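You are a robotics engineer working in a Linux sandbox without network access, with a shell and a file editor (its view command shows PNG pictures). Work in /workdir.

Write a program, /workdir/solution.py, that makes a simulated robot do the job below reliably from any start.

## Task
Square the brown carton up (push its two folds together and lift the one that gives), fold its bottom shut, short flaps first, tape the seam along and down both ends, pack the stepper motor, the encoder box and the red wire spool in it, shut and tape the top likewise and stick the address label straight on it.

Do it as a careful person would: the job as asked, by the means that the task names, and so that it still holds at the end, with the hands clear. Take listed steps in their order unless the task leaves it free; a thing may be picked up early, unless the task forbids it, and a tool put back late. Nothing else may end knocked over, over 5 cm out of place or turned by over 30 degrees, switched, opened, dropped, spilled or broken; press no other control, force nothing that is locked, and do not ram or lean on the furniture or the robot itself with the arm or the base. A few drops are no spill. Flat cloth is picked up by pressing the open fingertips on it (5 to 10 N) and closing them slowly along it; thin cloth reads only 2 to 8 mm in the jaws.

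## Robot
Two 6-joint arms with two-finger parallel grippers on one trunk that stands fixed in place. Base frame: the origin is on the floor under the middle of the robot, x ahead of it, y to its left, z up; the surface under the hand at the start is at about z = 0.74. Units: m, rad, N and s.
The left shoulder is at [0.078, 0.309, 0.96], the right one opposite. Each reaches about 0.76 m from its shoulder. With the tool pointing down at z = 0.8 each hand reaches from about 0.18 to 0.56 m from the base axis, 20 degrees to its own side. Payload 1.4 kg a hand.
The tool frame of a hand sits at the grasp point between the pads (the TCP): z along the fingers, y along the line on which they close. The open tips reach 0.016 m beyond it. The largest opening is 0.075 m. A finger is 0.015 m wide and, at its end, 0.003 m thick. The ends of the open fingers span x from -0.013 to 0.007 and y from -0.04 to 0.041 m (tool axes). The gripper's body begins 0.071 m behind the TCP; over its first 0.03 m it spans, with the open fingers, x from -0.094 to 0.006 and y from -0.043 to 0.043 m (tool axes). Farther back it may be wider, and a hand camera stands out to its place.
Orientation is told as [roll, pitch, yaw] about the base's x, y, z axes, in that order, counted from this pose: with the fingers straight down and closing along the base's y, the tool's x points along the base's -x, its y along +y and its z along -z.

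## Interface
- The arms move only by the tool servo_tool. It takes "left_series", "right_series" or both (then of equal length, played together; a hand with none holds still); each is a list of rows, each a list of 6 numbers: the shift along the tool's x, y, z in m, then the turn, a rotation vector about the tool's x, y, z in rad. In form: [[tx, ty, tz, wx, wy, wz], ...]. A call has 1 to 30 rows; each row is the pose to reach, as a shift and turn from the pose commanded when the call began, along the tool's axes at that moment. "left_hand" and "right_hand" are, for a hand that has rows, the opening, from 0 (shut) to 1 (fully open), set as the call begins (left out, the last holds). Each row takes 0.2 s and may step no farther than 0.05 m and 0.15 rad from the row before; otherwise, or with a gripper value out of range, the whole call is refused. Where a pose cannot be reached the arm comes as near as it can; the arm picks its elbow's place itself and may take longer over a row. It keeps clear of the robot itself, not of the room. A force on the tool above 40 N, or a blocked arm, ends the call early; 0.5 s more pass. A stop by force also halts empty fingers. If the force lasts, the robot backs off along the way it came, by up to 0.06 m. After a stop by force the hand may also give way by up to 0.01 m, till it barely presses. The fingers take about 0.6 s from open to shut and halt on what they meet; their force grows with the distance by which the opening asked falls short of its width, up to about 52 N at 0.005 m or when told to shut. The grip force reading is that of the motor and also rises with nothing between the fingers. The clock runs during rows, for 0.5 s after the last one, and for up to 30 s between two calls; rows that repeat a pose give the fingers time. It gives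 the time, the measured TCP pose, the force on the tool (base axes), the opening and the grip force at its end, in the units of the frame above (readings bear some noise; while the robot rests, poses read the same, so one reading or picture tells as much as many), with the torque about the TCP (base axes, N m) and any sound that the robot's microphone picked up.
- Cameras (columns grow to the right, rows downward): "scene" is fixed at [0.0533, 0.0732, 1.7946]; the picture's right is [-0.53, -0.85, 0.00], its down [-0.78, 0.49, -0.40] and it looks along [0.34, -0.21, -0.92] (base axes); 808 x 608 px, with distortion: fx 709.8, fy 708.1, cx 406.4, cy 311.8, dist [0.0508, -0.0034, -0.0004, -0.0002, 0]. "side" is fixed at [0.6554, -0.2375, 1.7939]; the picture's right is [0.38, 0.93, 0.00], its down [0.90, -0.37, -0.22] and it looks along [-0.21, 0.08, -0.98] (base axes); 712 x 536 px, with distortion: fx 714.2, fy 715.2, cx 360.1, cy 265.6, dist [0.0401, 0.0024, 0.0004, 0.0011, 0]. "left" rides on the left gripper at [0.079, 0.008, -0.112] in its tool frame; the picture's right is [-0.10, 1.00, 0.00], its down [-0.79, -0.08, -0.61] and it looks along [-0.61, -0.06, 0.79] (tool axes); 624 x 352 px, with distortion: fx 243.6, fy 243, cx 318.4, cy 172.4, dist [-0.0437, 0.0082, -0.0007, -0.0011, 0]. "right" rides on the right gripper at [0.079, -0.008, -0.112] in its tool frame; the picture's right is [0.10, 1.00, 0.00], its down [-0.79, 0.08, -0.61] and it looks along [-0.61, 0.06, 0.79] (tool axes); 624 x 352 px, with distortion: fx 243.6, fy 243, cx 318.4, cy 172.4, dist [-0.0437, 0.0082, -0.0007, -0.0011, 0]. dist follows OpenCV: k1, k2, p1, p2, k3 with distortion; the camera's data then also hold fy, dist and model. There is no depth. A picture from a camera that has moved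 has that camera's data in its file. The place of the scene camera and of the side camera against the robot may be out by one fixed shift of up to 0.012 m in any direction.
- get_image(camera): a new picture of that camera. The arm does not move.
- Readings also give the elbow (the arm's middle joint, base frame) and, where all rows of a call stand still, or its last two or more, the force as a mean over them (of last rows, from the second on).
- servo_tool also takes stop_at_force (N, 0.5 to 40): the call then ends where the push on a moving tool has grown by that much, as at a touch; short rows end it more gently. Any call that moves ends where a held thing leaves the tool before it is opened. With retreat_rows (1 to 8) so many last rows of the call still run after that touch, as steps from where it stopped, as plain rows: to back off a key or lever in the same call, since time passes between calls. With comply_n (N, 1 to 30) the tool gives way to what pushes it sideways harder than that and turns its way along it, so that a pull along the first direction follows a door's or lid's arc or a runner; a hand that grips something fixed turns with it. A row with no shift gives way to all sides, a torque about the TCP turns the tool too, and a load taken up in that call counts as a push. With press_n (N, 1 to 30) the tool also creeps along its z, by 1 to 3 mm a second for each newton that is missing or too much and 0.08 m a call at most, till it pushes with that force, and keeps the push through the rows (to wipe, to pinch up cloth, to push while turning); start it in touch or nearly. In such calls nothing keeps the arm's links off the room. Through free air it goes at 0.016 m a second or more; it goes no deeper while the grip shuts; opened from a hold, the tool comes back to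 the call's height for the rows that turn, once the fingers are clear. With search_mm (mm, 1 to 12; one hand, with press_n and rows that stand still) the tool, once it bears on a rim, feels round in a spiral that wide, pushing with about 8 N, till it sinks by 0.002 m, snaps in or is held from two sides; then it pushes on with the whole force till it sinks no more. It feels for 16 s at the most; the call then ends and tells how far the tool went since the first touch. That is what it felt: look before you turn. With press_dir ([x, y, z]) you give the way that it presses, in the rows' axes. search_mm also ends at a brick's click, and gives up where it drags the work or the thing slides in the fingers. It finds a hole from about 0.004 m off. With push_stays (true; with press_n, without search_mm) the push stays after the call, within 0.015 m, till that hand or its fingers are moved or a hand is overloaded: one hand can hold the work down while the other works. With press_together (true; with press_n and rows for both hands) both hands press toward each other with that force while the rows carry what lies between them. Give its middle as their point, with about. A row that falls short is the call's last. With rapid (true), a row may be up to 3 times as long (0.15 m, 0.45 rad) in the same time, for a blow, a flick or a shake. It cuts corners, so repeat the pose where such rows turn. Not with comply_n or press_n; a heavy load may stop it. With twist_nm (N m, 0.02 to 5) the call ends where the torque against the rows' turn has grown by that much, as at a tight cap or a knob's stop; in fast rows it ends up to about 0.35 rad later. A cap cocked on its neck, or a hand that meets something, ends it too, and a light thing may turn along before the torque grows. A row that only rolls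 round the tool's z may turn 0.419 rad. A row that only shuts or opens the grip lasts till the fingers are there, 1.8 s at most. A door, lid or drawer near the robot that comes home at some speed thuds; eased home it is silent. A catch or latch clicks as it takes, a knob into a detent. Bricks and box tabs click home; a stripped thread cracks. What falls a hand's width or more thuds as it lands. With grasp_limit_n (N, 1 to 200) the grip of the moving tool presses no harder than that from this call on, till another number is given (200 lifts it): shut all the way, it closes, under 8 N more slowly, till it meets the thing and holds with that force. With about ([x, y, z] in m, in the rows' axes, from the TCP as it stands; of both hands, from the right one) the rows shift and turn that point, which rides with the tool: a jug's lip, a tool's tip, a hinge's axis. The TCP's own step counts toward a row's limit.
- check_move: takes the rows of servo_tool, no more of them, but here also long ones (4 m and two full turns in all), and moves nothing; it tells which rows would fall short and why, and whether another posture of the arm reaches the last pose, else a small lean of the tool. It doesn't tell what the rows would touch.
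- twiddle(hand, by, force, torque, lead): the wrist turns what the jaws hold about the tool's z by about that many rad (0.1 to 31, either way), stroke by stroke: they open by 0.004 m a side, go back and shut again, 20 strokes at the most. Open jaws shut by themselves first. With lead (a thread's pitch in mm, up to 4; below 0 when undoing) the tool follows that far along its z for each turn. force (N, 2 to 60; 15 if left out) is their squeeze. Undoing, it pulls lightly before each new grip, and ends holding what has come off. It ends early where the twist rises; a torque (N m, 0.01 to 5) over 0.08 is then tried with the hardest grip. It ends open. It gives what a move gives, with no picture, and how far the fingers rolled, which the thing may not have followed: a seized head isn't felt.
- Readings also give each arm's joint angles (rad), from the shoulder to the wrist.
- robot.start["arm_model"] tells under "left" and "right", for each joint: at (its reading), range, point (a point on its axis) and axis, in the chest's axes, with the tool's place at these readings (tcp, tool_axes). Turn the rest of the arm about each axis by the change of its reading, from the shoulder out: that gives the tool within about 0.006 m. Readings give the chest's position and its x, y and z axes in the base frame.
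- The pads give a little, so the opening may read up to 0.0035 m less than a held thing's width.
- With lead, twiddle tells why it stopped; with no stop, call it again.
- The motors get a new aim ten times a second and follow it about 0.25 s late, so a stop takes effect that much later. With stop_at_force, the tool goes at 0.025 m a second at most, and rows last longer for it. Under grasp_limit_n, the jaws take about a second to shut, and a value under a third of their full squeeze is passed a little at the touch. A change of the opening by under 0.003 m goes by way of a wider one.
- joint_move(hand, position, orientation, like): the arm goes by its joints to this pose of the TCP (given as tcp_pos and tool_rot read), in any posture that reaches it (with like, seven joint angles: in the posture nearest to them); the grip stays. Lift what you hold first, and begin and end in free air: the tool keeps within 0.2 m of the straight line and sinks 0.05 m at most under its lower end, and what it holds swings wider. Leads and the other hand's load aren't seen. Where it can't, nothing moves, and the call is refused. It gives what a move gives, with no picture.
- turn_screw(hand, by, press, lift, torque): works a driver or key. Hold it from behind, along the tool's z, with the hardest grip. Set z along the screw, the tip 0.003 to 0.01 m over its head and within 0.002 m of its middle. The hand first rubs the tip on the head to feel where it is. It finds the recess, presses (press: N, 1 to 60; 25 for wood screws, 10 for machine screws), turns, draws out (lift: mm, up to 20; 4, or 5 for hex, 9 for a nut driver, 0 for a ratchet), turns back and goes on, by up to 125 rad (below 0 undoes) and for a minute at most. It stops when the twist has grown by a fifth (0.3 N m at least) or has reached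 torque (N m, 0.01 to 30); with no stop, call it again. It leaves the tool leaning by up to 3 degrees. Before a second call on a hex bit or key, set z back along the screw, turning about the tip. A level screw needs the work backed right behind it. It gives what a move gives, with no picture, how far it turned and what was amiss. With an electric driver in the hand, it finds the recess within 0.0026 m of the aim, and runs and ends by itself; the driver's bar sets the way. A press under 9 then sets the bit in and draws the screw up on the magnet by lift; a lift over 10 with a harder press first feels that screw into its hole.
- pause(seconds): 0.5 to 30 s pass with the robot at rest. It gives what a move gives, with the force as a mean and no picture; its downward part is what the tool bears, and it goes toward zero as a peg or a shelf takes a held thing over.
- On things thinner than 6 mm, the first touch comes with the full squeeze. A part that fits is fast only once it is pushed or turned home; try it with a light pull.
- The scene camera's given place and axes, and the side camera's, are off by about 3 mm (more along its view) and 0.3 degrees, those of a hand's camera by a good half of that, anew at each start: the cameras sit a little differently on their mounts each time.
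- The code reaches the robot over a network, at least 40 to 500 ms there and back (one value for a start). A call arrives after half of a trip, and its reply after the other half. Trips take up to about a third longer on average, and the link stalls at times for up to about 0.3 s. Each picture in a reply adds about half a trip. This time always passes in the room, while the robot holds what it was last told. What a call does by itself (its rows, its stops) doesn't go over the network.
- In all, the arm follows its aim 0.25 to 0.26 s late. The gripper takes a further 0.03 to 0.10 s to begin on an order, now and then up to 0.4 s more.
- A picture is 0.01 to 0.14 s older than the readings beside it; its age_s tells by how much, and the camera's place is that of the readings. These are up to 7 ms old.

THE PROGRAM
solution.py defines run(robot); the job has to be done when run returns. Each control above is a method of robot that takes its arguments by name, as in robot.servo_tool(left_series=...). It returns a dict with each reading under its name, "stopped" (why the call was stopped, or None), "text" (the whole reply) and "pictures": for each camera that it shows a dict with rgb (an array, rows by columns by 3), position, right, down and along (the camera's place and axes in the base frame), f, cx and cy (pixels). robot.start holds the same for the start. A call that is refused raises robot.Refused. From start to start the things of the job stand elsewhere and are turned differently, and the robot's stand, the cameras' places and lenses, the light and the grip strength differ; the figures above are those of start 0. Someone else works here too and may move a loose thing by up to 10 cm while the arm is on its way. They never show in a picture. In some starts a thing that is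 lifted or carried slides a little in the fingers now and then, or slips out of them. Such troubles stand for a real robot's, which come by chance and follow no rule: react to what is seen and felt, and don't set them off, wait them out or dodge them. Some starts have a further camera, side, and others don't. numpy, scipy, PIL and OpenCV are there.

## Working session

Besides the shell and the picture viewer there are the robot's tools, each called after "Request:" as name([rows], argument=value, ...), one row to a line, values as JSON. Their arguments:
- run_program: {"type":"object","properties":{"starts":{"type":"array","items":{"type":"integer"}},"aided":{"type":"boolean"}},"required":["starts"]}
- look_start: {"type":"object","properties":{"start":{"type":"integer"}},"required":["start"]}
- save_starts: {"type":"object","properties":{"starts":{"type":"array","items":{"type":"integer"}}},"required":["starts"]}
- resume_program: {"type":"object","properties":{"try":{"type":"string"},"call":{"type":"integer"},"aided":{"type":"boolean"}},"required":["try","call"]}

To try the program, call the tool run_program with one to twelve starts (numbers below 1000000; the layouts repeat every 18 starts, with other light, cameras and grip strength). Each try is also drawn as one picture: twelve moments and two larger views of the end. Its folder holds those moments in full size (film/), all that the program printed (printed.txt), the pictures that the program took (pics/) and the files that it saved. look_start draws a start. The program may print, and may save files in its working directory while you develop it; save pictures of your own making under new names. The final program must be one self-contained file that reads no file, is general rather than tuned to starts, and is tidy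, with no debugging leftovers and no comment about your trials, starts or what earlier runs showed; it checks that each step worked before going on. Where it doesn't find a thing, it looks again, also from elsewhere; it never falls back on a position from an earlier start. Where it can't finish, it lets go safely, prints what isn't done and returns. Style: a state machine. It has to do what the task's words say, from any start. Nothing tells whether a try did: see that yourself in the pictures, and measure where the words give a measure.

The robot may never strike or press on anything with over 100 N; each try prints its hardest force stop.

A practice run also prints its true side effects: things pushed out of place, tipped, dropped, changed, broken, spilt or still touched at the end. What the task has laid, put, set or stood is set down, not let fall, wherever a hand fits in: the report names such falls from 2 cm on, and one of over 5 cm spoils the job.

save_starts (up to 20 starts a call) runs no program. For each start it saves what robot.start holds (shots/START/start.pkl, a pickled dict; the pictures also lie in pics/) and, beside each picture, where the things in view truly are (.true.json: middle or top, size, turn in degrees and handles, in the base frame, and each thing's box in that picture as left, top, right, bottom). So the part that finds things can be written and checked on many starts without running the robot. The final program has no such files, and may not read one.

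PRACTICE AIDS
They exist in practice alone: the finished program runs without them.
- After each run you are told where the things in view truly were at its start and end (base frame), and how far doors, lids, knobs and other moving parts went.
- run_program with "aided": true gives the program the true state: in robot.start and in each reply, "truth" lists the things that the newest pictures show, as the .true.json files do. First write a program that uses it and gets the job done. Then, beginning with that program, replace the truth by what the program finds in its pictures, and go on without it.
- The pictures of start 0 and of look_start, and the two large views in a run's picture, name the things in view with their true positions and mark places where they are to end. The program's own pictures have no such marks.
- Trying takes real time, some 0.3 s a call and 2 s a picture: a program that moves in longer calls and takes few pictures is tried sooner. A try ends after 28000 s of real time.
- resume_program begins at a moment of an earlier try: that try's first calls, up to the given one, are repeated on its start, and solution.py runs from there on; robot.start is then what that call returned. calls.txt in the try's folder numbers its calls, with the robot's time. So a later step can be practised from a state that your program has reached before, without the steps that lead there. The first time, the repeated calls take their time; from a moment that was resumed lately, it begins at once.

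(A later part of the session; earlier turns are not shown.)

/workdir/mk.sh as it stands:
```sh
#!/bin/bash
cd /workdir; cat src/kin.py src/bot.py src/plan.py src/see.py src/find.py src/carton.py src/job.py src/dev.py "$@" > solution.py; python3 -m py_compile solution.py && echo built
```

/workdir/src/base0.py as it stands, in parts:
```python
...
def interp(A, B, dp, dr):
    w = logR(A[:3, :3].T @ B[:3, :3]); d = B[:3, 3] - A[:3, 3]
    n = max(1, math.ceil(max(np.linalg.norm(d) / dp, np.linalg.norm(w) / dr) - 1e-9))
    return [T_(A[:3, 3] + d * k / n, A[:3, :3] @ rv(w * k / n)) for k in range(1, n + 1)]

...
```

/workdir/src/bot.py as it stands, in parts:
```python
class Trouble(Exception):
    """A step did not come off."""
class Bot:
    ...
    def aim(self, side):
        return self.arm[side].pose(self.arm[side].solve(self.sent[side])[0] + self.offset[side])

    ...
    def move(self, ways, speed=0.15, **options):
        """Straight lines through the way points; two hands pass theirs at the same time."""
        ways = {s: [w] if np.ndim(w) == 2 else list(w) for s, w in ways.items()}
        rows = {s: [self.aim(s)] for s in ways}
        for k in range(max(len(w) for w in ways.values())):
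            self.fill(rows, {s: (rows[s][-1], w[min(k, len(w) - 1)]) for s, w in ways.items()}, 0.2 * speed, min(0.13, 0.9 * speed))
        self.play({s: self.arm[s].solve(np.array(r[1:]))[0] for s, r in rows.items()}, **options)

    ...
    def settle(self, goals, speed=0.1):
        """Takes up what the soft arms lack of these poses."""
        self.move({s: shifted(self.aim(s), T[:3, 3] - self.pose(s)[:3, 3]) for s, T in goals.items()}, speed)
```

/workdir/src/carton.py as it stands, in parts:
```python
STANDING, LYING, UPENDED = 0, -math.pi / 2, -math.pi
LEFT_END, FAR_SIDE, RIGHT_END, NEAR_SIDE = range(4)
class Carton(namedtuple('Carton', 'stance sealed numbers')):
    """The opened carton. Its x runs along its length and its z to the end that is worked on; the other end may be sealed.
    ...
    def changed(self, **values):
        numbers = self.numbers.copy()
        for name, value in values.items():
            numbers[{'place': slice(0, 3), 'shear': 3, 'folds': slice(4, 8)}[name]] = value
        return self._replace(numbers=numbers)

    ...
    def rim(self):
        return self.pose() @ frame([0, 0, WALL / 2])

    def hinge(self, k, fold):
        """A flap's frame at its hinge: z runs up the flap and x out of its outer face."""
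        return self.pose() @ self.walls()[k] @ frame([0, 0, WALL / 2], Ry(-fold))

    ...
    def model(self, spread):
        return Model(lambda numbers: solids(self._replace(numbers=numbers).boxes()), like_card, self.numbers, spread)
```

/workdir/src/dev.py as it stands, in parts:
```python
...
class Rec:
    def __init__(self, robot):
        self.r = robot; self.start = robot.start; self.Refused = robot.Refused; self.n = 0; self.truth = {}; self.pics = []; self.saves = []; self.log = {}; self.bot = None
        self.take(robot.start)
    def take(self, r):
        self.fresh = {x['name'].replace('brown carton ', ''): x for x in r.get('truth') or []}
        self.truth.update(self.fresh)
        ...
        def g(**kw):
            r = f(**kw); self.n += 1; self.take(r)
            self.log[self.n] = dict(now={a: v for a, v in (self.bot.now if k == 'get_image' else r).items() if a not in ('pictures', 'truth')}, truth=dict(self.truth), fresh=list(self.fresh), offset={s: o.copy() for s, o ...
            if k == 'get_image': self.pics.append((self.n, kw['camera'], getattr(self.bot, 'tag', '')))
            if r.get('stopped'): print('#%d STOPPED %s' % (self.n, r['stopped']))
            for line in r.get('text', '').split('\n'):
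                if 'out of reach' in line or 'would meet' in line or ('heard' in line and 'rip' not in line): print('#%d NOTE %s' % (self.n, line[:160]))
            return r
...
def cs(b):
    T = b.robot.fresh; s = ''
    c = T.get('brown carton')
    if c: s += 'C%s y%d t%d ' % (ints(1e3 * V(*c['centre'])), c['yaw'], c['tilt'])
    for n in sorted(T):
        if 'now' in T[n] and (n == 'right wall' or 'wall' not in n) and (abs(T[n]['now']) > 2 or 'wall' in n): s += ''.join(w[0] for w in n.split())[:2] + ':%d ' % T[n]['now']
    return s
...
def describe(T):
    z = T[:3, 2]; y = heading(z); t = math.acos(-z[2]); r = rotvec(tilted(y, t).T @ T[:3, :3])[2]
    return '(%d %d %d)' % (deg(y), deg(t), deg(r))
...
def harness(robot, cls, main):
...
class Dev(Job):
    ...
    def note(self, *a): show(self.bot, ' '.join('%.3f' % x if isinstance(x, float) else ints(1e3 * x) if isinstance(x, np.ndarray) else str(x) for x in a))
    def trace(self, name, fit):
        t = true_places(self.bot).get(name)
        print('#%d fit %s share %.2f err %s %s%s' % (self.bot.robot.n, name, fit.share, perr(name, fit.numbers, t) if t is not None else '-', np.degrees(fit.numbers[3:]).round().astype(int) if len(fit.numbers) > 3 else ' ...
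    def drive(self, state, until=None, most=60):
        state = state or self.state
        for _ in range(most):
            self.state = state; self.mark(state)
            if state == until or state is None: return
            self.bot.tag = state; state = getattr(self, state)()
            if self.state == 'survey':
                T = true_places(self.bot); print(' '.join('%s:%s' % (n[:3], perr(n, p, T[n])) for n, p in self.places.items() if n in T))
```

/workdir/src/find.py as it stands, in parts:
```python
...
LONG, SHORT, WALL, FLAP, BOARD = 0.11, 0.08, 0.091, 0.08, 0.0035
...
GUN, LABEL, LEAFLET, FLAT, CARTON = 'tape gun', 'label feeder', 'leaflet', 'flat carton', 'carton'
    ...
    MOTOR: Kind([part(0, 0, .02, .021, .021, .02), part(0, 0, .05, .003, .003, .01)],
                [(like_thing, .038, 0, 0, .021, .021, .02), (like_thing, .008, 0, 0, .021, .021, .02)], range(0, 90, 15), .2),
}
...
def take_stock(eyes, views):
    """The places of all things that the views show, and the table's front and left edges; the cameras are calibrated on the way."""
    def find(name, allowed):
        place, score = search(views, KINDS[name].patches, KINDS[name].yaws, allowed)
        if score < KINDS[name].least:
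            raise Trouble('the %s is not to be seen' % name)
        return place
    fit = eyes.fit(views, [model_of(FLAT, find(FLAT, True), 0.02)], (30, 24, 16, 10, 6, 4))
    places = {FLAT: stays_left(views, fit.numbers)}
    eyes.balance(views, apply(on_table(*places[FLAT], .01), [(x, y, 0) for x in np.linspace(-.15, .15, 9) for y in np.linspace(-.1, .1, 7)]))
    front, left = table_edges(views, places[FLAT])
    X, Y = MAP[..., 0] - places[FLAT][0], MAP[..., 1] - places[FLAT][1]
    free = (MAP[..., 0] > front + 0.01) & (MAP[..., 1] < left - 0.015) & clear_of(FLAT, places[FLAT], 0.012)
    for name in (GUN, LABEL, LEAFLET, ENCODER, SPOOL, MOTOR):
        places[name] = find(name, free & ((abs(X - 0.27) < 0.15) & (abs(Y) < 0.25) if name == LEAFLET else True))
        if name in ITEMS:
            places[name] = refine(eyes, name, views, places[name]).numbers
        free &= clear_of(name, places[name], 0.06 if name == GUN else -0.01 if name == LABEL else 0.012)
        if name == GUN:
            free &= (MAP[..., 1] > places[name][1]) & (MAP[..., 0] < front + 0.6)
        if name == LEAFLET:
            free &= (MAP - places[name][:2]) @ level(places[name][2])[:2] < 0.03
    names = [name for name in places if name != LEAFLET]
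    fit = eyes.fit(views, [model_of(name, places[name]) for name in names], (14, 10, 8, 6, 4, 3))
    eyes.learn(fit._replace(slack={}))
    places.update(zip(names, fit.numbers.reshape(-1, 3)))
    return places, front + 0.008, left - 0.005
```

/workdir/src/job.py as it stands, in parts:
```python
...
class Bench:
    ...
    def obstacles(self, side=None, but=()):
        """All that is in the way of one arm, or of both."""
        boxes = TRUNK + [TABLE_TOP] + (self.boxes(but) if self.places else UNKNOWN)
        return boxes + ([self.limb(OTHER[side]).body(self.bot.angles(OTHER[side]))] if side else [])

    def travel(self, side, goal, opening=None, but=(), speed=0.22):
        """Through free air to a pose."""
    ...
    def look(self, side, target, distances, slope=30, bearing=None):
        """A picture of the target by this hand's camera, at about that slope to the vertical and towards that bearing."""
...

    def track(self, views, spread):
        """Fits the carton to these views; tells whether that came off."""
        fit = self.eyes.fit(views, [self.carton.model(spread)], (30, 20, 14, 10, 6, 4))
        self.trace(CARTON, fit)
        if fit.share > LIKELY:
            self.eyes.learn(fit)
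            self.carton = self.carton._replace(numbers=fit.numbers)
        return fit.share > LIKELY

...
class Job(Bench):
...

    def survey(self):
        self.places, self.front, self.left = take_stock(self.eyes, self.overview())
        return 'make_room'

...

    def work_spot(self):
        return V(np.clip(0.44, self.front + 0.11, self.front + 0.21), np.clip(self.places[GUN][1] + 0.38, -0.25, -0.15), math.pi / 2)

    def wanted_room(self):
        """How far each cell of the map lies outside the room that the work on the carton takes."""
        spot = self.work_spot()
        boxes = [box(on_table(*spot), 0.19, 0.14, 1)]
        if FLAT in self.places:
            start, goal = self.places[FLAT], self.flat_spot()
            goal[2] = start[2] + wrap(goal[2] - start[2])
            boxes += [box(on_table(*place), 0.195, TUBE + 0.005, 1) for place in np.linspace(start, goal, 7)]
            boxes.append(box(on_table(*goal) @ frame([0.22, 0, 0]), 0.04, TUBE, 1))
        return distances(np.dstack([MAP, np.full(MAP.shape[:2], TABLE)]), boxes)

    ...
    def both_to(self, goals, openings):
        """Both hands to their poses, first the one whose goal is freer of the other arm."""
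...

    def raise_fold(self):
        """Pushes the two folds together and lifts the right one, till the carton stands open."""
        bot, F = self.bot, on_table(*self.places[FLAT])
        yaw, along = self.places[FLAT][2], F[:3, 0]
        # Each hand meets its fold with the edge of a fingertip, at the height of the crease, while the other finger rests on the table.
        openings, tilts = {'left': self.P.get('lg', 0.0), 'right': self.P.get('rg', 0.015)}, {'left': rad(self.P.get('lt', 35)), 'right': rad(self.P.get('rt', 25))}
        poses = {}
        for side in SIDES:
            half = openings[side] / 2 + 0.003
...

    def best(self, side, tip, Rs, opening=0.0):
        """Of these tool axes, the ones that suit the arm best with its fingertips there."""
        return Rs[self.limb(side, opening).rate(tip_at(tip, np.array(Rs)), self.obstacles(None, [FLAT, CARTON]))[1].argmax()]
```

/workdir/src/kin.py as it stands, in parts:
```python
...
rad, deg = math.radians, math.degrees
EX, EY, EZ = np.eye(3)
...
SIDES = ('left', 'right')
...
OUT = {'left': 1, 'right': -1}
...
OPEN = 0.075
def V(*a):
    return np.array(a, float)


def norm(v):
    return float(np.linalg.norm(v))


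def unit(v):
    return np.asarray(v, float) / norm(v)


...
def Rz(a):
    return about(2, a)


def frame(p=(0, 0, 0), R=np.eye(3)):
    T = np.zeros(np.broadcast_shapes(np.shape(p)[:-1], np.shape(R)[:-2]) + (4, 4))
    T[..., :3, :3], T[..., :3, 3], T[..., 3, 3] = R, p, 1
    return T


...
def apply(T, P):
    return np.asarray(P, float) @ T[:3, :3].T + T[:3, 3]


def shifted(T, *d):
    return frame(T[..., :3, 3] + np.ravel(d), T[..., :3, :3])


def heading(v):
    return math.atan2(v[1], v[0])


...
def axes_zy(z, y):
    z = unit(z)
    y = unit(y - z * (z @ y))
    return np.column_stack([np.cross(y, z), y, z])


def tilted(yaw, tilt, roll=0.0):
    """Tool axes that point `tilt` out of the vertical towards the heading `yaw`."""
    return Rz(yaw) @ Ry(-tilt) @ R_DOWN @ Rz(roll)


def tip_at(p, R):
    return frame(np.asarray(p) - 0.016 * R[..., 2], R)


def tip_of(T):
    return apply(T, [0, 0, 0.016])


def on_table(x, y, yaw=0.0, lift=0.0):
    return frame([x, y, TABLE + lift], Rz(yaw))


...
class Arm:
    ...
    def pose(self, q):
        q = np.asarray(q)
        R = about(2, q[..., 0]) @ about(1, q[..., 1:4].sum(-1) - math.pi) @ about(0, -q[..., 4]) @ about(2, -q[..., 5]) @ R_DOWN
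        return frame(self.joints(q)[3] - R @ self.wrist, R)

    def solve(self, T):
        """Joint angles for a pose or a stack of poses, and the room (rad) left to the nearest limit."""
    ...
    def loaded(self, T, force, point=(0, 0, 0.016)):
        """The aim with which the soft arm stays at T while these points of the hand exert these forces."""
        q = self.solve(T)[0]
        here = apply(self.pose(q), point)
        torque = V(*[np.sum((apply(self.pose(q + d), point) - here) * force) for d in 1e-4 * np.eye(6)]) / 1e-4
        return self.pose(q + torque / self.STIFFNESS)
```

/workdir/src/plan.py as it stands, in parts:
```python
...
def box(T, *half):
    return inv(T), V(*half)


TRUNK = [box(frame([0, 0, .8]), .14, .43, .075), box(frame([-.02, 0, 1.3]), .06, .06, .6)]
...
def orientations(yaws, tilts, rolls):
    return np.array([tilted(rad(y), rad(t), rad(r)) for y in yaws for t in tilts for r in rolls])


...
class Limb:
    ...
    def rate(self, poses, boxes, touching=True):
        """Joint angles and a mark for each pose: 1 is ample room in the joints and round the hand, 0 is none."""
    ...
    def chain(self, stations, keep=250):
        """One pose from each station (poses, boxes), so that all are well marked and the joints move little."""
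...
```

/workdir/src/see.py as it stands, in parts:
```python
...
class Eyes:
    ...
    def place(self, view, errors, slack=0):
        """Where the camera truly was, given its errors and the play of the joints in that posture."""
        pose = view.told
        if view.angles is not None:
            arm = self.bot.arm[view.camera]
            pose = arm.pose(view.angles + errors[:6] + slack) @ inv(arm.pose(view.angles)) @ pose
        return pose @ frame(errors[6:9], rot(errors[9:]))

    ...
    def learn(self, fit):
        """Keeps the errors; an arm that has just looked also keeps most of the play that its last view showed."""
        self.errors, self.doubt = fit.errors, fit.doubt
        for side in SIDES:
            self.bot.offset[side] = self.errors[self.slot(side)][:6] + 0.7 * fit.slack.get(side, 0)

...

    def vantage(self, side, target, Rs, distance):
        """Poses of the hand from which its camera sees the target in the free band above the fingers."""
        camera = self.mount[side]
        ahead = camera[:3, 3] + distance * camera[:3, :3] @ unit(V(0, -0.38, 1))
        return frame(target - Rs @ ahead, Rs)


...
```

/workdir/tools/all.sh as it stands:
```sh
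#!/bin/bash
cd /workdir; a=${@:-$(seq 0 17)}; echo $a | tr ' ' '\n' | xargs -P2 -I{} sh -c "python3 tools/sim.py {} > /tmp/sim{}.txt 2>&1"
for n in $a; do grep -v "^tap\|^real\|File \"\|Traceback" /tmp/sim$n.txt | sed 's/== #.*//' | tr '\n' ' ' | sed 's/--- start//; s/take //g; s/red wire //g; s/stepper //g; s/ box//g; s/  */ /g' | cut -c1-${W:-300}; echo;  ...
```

```bash
cd /workdir && python3 - <<'E'
s=open('src/find.py').read()
s=s.replace("return places, front + 0.008, left - 0.005","return places, max(front + 0.008, 0.17), left - 0.005")
s=s.replace("range(0, 90, 15), .2),","range(0, 90, 15), .15),")
open('src/find.py','w').write(s)
s=open('src/see.py').read()
s=s.replace('''    def vantage(self, side, target, Rs, distance):''','''    def vantage(self, side, target, Rs, distance):''').replace("unit(V(0, -0.38, 1))","unit(V(0, np.interp(distance, (0.2, 0.36), (-0.38, -0.26)), 1))")
open('src/see.py','w').write(s)
s=open('src/job.py').read()
old=s[s.index("    def work_spot(self):"):s.index("    def wanted_room")]
s=s.replace(old,'''    def work_spot(self, yaw=90):
        y = min(-0.15, self.places[GUN][1] + 0.44)
        return V(np.clip(min(0.43, 0.58 + 0.85 * y), self.front + 0.11, self.front + 0.21), y, rad(yaw))

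''')
s=s.replace("boxes = [box(on_table(*spot), 0.19, 0.14, 1)]","boxes = [box(on_table(*spot), 0.16, 0.14, 1)]")
old=s[s.index("    def track(self"):s.index("    def trace(self")]
s=s.replace(old,'''    def examine(self, guesses=None, sides=SIDES, shear=0.04, folds=0.1):
        """Looks at the carton and keeps the one of these guesses that fits best, put right."""
        guesses = guesses or [self.carton]
        spread = [.02, .02, .12, shear] + [folds] * 4
        for slope, bearing, more in ((45, 60, 0), (30, 90, .04), (55, 30, .04)):
            target = self.carton.pose()[:3, 3]
            views = [self.look(side, target, (.36 + more, .4 + more), slope, -OUT[side] * rad(bearing)) for side in sides]
            for shifts in ([(0, 0)], [(x, y) for x in (-.06, 0, .06) for y in (-.06, 0, .06)]):
                tried = [guess.changed(place=guess.numbers[:3] + [x, y, 0]) for guess in guesses for x, y in shifts]
                fit, guess = max(((self.eyes.fit(views, [g.model(spread)], (30, 20, 14, 10, 6, 4)), g) for g in tried), key=lambda pair: pair[0].share)
                self.trace(CARTON, fit)
                if fit.share > 0.5:
                    self.eyes.learn(fit)
                    self.carton = guess._replace(numbers=fit.numbers)
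                    return
        raise Trouble('the carton is not to be made out')

''')
old=s[s.index("    def raise_fold(self):"):s.index("    def best(self")]
s=s.replace(old,'''    def backstop(self, F, reach, tilt):
        """The left fingertips, lying this far to the left of F and pointing at it."""
        tip = apply(F, [reach + .003 * math.cos(tilt), 0, .003 * math.sin(tilt)])
        return self.best('left', tip, [tilted(heading(-F[:3, 0]), tilt, rad(roll)) for roll in (-90, 90)])

    def touch_table(self, poses):
        """Lowers the hands until their tips rest on the table; gives the poses at the heights felt."""
        bot = self.bot
        bot.settle({s: shifted(T, 0, 0, 0.025) for s, T in poses.items()})
        bot.move({s: shifted(bot.aim(s), 0, 0, -0.036) for s in poses}, 0.06, rest=1)
        return {s: shifted(T, 0, 0, tip_of(bot.pose(s))[2] - tip_of(T)[2]) for s, T in poses.items()}

    def raise_fold(self):
        """Pushes the two folds together and lifts the right one, till the carton stands open."""
        bot, F = self.bot, on_table(*self.places[FLAT])
        along, half, attempt = F[:3, 0], LONG + SHORT, self.visits['raise_fold'] - 1
        # The carton gives most easily when the left fingertip's edge meets the crease itself.
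        tilts = ((35, 0), (28, -4), (42, 3))[attempt % 3]
        poses = {'left': self.backstop(F, half + 0.014, rad(tilts[0])),
                 'right': self.best('right', apply(F, [-half - 0.017, 0, 0]), [tilted(heading(along), rad(tilts[1]), rad(r)) for r in (90, -90)])}
        self.both_to({s: shifted(poses[s], 0, 0, 0.025) for s in SIDES}, dict.fromkeys(SIDES, 0.0))
        poses = self.touch_table(poses)
        self.note('down')
        poses['right'] = shifted(poses['right'], 0, 0, 0.002)
        bot.move({'right': poses['right']}, 0.06)
        bot.settle({'right': poses['right']})
        bot.move({'right': shifted(bot.aim('right'), 0.052 * along)}, 0.05, rest=1)
        self.note('touch', *[tip_of(bot.pose(s)) - tip_of(poses[s]) for s in SIDES])
        poses = {s: shifted(T, along * ((tip_of(bot.pose(s)) - tip_of(T)) @ along)) for s, T in poses.items()}

        def push(angle, force, lift=1.0):
            a, sink = rad(angle), np.interp(angle, (20, 90), (0, 0.025))
            fold = shifted(poses['right'], 2 * SHORT * (1 - math.cos(a)) * along + (2 * SHORT - sink) * math.sin(a) * EZ)
            return {'left': bot.arm['left'].loaded(poses['left'], -force * along - 5 * EZ), 'right': bot.arm['right'].loaded(fold, force * along + lift * EZ)}

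        def span():
            return norm(tip_of(bot.pose('left')) - tip_of(bot.pose('right')))
        self.both([push(0, 4, 0), push(0, 10, 0)], 0.05)
        flat = span()
        self.note('push', flat)
        for args in ((10, 10), (12, 15), (14, 20), (25, 14), (40, 10)):
            bot.move(push(*args), 0.06)
            self.note('push', *args, span())
        opened = span() < flat - 0.012
        self.both([push(a, f) for a, f in (((55, 4), (70, 3), (90, 2), (80, 0)) if opened else ((20, 6), (3, 3), (3, 0)))], 0.08)
        self.note('raised')
        self.both([{'left': poses['left'], 'right': push(45 * opened, 0)['right']},
                   {'left': shifted(poses['left'], 0.02 * along + 0.05 * EZ), 'right': shifted(push(30 * opened, 0)['right'], 0.05 * EZ - 0.015 * along)}], 0.1)
        self.note('free')
        if not opened:
            return 'align'
        self.carton = Carton(LYING, False, np.r_[apply(F, [0.03, 0, 0])[:2], heading(along), rad(-50), np.zeros(4)])
        del self.places[FLAT]
        return 'square_up'

    def both(self, steps, speed, **options):
        self.bot.move({side: [step[side] for step in steps] for side in steps[0]}, speed, **options)

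    def square_up(self):
        """Folds the walls on past square, so that they spring back to square."""
        bot = self.bot
        self.examine([self.carton, self.carton.changed(shear=rad(-25))], shear=0.3, folds=0.02)
        angle = 90 + deg(self.carton.numbers[3])
        if angle > 78:
            return 'stand_up'
        F = on_table(*self.carton.numbers[:3]) @ frame([SHORT * math.cos(rad(angle)), 0, 0])
        along, stop = F[:3, 0], self.backstop(F, LONG + 0.012, rad(50))

        def corner(degrees, roll, back=0.0):
            """The open right hand astride the upper right edge."""
            a = rad(degrees)
            R = tilted(heading(along), min(rad(55), (math.pi - a) / 2), roll)
            edge = apply(F, [-LONG - 2 * SHORT * math.cos(a), 0, 2 * SHORT * math.sin(a) + BOARD])
            return tip_at(edge + (0.018 * math.tan(min(a, 2.2) / 2) - 0.004 - back) * R[:, 2], R)
        roll = max((rad(90), rad(-90)), key=lambda r: self.limb('right').rate([corner(a, r) for a in (angle, 100, 135)], TRUNK)[1].min())
        self.both_to({'left': shifted(stop, 0, 0, 0.025), 'right': corner(angle, roll, 0.04)}, {'left': 0.0, 'right': 0.036})
        stop = self.touch_table({'left': stop})['left']
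        F = shifted(F, 0.01 * along)

        def press(degrees, push, down):
            return bot.arm['right'].loaded(corner(degrees, roll), push * along - down * EZ)
        bot.move({'right': [press(a, 2, np.interp(a, (50, 95), (0, 4))) for a in np.linspace(angle, 92, 5)]}, 0.08)
        self.note('astride')
        bot.move({'right': press(98, 0, 7), 'left': stop}, 0.08)
        bot.move({'left': [shifted(stop, 0.02 * (along + EZ)), shifted(stop, 0.04 * along + 0.1 * EZ)]}, 0.15)
        self.travel('left', shifted(stop, 0.13 * along + 0.17 * EZ))
        self.note('alone')
        bot.move({'right': [press(a, 1, 7) for a in (110, 120, 130, 140, 148)]}, 0.08, rest=3)
        self.note('over')
        bot.move({'right': [press(a, 0, 3) for a in (130, 115, 100)] + [corner(88, roll), corner(86, roll, 0.05)]}, 0.08)
        self.note('free')
        self.carton = self.carton.changed(place=[*F[:2, 3], heading(along)], shear=0)
        return 'square_up'

    def end_grasp(self, side, path):
        """How a hand best bears on its end of the carton all along the path: its pose in the carton's frame, and the mark of that."""
        out = OUT[side] * EX
        slants = [(rad(slant), V(0, math.cos(a), math.sin(a))) for slant in (15, 25, 35, 45, 52) for a in np.radians(range(0, 360, 15))]
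        Rs = np.array([axes_zy(d * math.sin(s) - out * math.cos(s), way * np.cross(out, d)) for s, d in slants for way in (1, -1)])
        G = np.concatenate([tip_at((LONG + BOARD + 0.004) * out + z * EZ, Rs) for z in (0, 0.02)])
        limb, boxes = self.limb(side, 0.05), self.obstacles(None, [CARTON])
        q, mark = limb.rate(path[0] @ G, boxes + self.carton.boxes())
        for T in [path[0] @ frame(0.035 * out), path[-1] @ frame(0.035 * out)] + path[1:]:
            ok = mark > -0.3
            mark[ok] = np.minimum(mark[ok], limb.rate(T @ G[ok], boxes, False)[1])
        best = np.argmax(np.minimum(mark, 0.8) - 0.3 * G[:, 0, 2] * OUT[side] - 4 * (G[:, 2, 3] + 0.016 * G[:, 2, 2]) - 0.02 * ((q - self.bot.angles(side)) ** 2).sum(1))
        return G[best], mark[best]

    def carry(self, stance, place):
        """Takes the carton by its ends between both hands and brings it to this stance and place."""
        bot, start = self.bot, self.carton
        steps = [start._replace(stance=start.stance + t * (stance - start.stance)).changed(place=start.numbers[:3] + t * (place - start.numbers[:3]))
                 for t in np.linspace(0, 1, 9)]
        tipped = stance != start.stance
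        path = [shifted(step.pose(), 0, 0, 0.016 * (tipped and 0 < k < 8)) for k, step in enumerate(steps)]
        grasps = {side: self.end_grasp(side, path) for side in SIDES}
        self.note('carry', *['%s %.2f' % (describe(path[0] @ G), m) for G, m in grasps.values()])
        if min(mark for _, mark in grasps.values()) < -0.1:
            raise Trouble('the hands have no room to take the carton')

        def hold(T, off, force=0.0):
            return {s: bot.arm[s].loaded(T @ shifted(G, OUT[s] * off * EX), -force * OUT[s] * T[:3, 0] + 0.2 * force * tipped * EZ) for s, (G, _) in grasps.items()}
        self.both_to(hold(path[0], 0.03), dict.fromkeys(SIDES, 0.05))
        bot.settle(hold(path[0], 0.03))
        self.both([hold(path[0], 0), hold(path[0], -0.004, 5)], 0.05)
        self.note('squeezed')
        self.both([hold(T, -0.004, 5) for T in path[1:]], 0.1)
        lack = np.mean([(path[-1] @ G - bot.pose(s))[:3, 3] for s, (G, _) in grasps.items()], 0)
        self.note('carried', lack)
        path[-1] = shifted(path[-1], lack.clip(-0.015, 0.015) - 0.004 * tipped * EZ)
        self.both([hold(path[-1], -0.004, 5), hold(path[-1], 0), hold(path[-1], 0.03)], 0.06)
        self.carton = steps[-1]
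        self.note('released')

    def stand_up(self):
        """Turns the carton so that its open end is up."""
        self.carry(self.carton.stance + math.pi / 2, self.work_spot())
        if self.carton.stance == STANDING:
            return 'pack' if self.carton.sealed else 'fold_short'
        self.examine()
        return 'stand_up'

    def fold_short(self):
        """Folds both short flaps far down into the carton, so that they stay well inclined."""
        bot = self.bot
        self.examine()
        ways = {}
        for side, k in (('left', LEFT_END), ('right', RIGHT_END)):
            def stroke(turn):
                bearing = heading(-self.carton.hinge(k, 0)[:3, 0]) + OUT[side] * rad(turn)
                return [tip_at(apply(self.carton.hinge(k, rad(a)), [0.005, 0, 0.055]), tilted(bearing, rad(np.interp(a, (0, 90, 135), (60, 44, 29)))))
                        for a in (-35, 0, 25, 50, 75, 100, 120, 140, 160)]
            ways[side] = stroke(max((15, 5, 25, -5), key=lambda turn: min(self.limb(side, 0).rate(stroke(turn), TRUNK)[1].min(), 0.7)))
            self.note(side, describe(ways[side][0]), self.limb(side, 0).rate(ways[side], TRUNK)[1].min())
        self.both_to({s: ways[s][0] for s in SIDES}, dict.fromkeys(SIDES, 0.0))
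        bot.settle({s: ways[s][0] for s in SIDES})
        bot.move({s: ways[s][1:] for s in SIDES}, 0.1, rest=2)
        self.note('short')
        bot.move({s: ways[s][-3:2:-1] + [shifted(ways[s][1], 0, 0, 0.03)] for s in SIDES}, 0.13)
        self.carton = self.carton.changed(folds=np.radians([70, 0, 70, 0]))
        return 'fold_long'

    def on_lid(self, x, y, z, force=0.0, tilt=46, turn=10):
        """The left fingertips over the carton's rim, pressing down with this force."""
        S = self.carton.rim()
        return self.bot.arm['left'].loaded(tip_at(apply(S, [x, y, z]), S[:3, :3] @ tilted(math.pi + rad(turn), rad(tilt))), -force * EZ)

    def fold_long(self):
        """Pins the short flaps down, folds the near flap over them and then the far one."""
        bot = self.bot
        self.examine([self.carton, self.carton.changed(folds=0)])
        if min(self.carton.numbers[4::2]) < rad(45):
            return 'fold_short'
        S = self.carton.rim()

        def pin(side, roll, opening, y, force=0.0, out=0.0, up=0.0):
            """A finger's edge across the rim at one end; rolled, the other finger closes on the near flap."""
            R = S[:3, :3] @ tilted(math.pi * (side == 'left') + OUT[side] * rad(8), rad(62), -OUT[side] * rad(roll))
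            edge = V(0.007, OUT[side] * (opening / 2 + 0.005), -0.009)
            return bot.arm[side].loaded(frame(apply(S, [OUT[side] * (LONG + 0.003 + out), y, up]) - R @ edge, R), -force * EZ, edge)

        def pins(**where):
            return {'left': pin('left', 0, 0, -0.035, **where), 'right': pin('right', 15, OPEN, 0.03, **where)}
        self.note('pins', *[describe(T) + '%.2f' % bot.arm[s].solve(T)[1] for s, T in pins().items()], describe(pin('right', 90, .04, .02)) + '%.2f' % bot.arm['right'].solve(pin('right', 90, .04, .02, 12))[1], bot.arm['left'].solve(self.on_lid(.02, .025, .006, 13))[1])
        self.both_to(pins(out=0.05, up=0.035), {'left': 0.0, 'right': OPEN})
        self.both([pins(up=0.025), pins(), pins(force=12)], 0.08, rest=1)
        self.note('pinned')
        for roll, opening, y in ((45, OPEN, .03), (70, .065, .025), (85, .05, .02), (90, .04, .02)):
            bot.move({'right': pin('right', roll, opening, y, 12)}, 0.1, grips={'right': opening}, rest=1)
        self.note('claw')
        bot.move({'left': [pins()['left'], pins(out=0.01, up=0.07)['left'], self.on_lid(.06, .02, .07), self.on_lid(.02, .025, .05)]}, 0.15)
        bot.move({'left': [self.on_lid(.02, .025, .028), self.on_lid(.02, .025, .028, 5)]}, 0.1, rest=1)
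        self.note('left on')
        bot.move({'right': pin('right', 90, .065, .02, up=0.004)}, 0.1, grips={'right': .065}, rest=1)
        bot.move({'right': pin('right', 90, .065, .02, out=0.08, up=0.004)}, 0.1)
        bot.move({'left': [self.on_lid(.02, .025, .006, 5), self.on_lid(.02, .025, .006, 13)]}, 0.1, rest=1)
        self.note('flat')
        self.carton = self.carton.changed(folds=np.radians([90, 0, 90, 90]))
        return 'fold_far'

    def fold_far(self):
        """The right fingers reach over the far flap's edge and draw it down, while the left ones hold the near flap."""
        bot, angles, stations = self.bot, (0, 20, 40, 60, 80, 90), []
        Rs = Rz(self.carton.numbers[2]) @ orientations(range(-110, -49, 10), (50, 55, 60), (-20, 0, 20))
        for a in angles:
            H = self.carton.hinge(FAR_SIDE, rad(a))
            dip = np.minimum(np.arctan2(-Rs[:, :, 2] @ H[:3, 2], Rs[:, :, 2] @ H[:3, 0]) % (2 * math.pi), math.pi / 2)
            tips = np.stack([.007 * np.sin(dip) + .022 * np.cos(dip), 0 * dip - .045, FLAP + .007 * np.cos(dip) - .022 * np.sin(dip)], -1)
            stations.append((tip_at(apply(H, tips), Rs), self.obstacles('right', [CARTON]) + self.carton.changed(folds=np.radians([90, a, 90, 90])).boxes()))
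        way, mark = self.limb('right', 0).chain(stations)
        self.note('far', describe(way[0]), describe(way[-1]), mark)
        self.travel('right', shifted(way[0], 0, 0, 0.03), 0.0)
        bot.move({'right': [way[0]] + [bot.arm['right'].loaded(T, force * (T[:3, 0] if a < 70 else -EZ), (0, 0, -0.005))
                                       for T, a, force in zip(way, angles, (7, 7, 6, 6, 7, 10))]}, 0.07, rest=1)
        self.note('far flat')
        bot.move({'left': [self.on_lid(.02, .025, .006), self.on_lid(.04, .04, .08)]}, 0.1)
        bot.move({'right': way[:2:-1] + [shifted(way[3], 0, 0, 0.04)]}, 0.12)
        self.note('free')
        self.carton = self.carton.changed(folds=np.radians([70, 52, 70, 52]))
        return 'turn'

''')
old=s[s.index("    def best(self"):]
s=s.replace(old,'''    def best(self, side, tip, Rs, opening=0.0):
        """Of the poses with these tool axes and the fingertips there, the one that suits the arm best."""
        poses = tip_at(tip, np.array(Rs))
        marks = self.limb(side, opening).rate(poses, self.obstacles(None, [FLAT, CARTON]))[1]
        self.note('best', describe(poses[marks.argmax()]), marks.max())
        return poses[marks.argmax()]
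''')
s=s.replace("    def survey(self):","    def __init__(self, robot):\n        super().__init__(robot)\n        self.visits = Counter()\n\n    def survey(self):")
open('src/job.py','w').write(s)
s=open('src/dev.py').read()
s=s.replace("self.bot.tag = state; state =","self.bot.tag = state; self.visits[state] += 1; state =")
s=s.replace("s += ''.join(w[0] for w in n.split())[:2] + ':%d ' % T[n]['now']","s += ''.join(w[0] for w in n.split())[:2] + ':%d ' % T[n]['now']")
open('src/dev.py','w').write(s)
E
cat > exp/a1.py <<'E'
def run(robot): harness(robot, Dev, main)
def main(j):
    j.drive('survey', 'turn', 24)
    j.examine()
E
cat > tools/simx.py <<'E'
def _ex(s,guesses=None,sides=SIDES,**k):
    for side in sides: s.look(side, s.carton.pose()[:3,3], (.36,.4), 45, -OUT[side]*rad(60))
Dev.examine=_ex
E
./mk.sh exp/a1.py; W=600 tools/all.sh 0 7 8 12
```

```text
built
 0 left spool (0 0 100) 0.70; left encoder (0 0 28) 0.70; left (-90 29 0) 1.00; right (75 19 0) 1.00; best (-90 35 -89) 1.00; best (0 0 0) 1.00; Trouble: a pose is out of reach FAILED 
 7 left motor (0 0 91) 0.70; left (-59 40 0) 1.00; right (75 19 0) 1.00; best (-90 35 -89) -0.08; best (0 0 0) 1.00; Trouble: a pose is out of reach FAILED 
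 8 left motor (-104 7 0) 0.70; left (-75 40 0) 1.00; right (90 19 0) 1.00; best (-90 35 -89) 1.00; best (0 0 0) 1.00; Trouble: a pose is out of reach FAILED 
 12 left spool (-89 15 0) 0.70; best (-91 35 -89) 1.00; best (0 0 1) 0.86; Trouble: a pose is out of reach FAILED 
```

```bash
cd /workdir && ls && wc -l src/*.py && tail -30 /tmp/sim0.txt
```

```text
__pycache__
crop.sh
exp
last.sh
mk.sh
old
pics
runs
shots
solution.py
src
start0
tools
v
  167 src/base0.py
  100 src/bot.py
   55 src/carton.py
  106 src/dev.py
  195 src/find.py
  541 src/job.py
  192 src/kin.py
  121 src/plan.py
  250 src/see.py
 1727 total
--- start 0
== #0 t=0 survey
tap:0,0,0 lab:0,0,0 ste:0,0,0 enc:0,0,0 red:0,0,0 fla:0,0,0
== #10 t=36 make_room
  take left red wire spool (0 0 100) 0.70;== #22 t=55 make_room
  take left encoder box (0 0 28) 0.70;== #34 t=74 make_room
== #34 t=74 align
  left (-90 29 0) 1.00;  right (75 19 0) 1.00;== #41 t=91 align
== #43 t=95 raise_fold
  best (-90 35 -89) 1.00;  best (0 0 0) 1.00;== #58 t=126 square_up
  best (-90 50 -89) 0.99;Traceback (most recent call last):
  File "<string>", line 1535, in harness
  File "<string>", line 1563, in main
  File "<string>", line 1558, in drive
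  File "<string>", line 1303, in square_up
  File "<string>", line 1226, in both_to
  File "<string>", line 949, in travel
Trouble: a pose is out of reach

FAILED
== #61 t=132 end
real 9 s, sim 132
```

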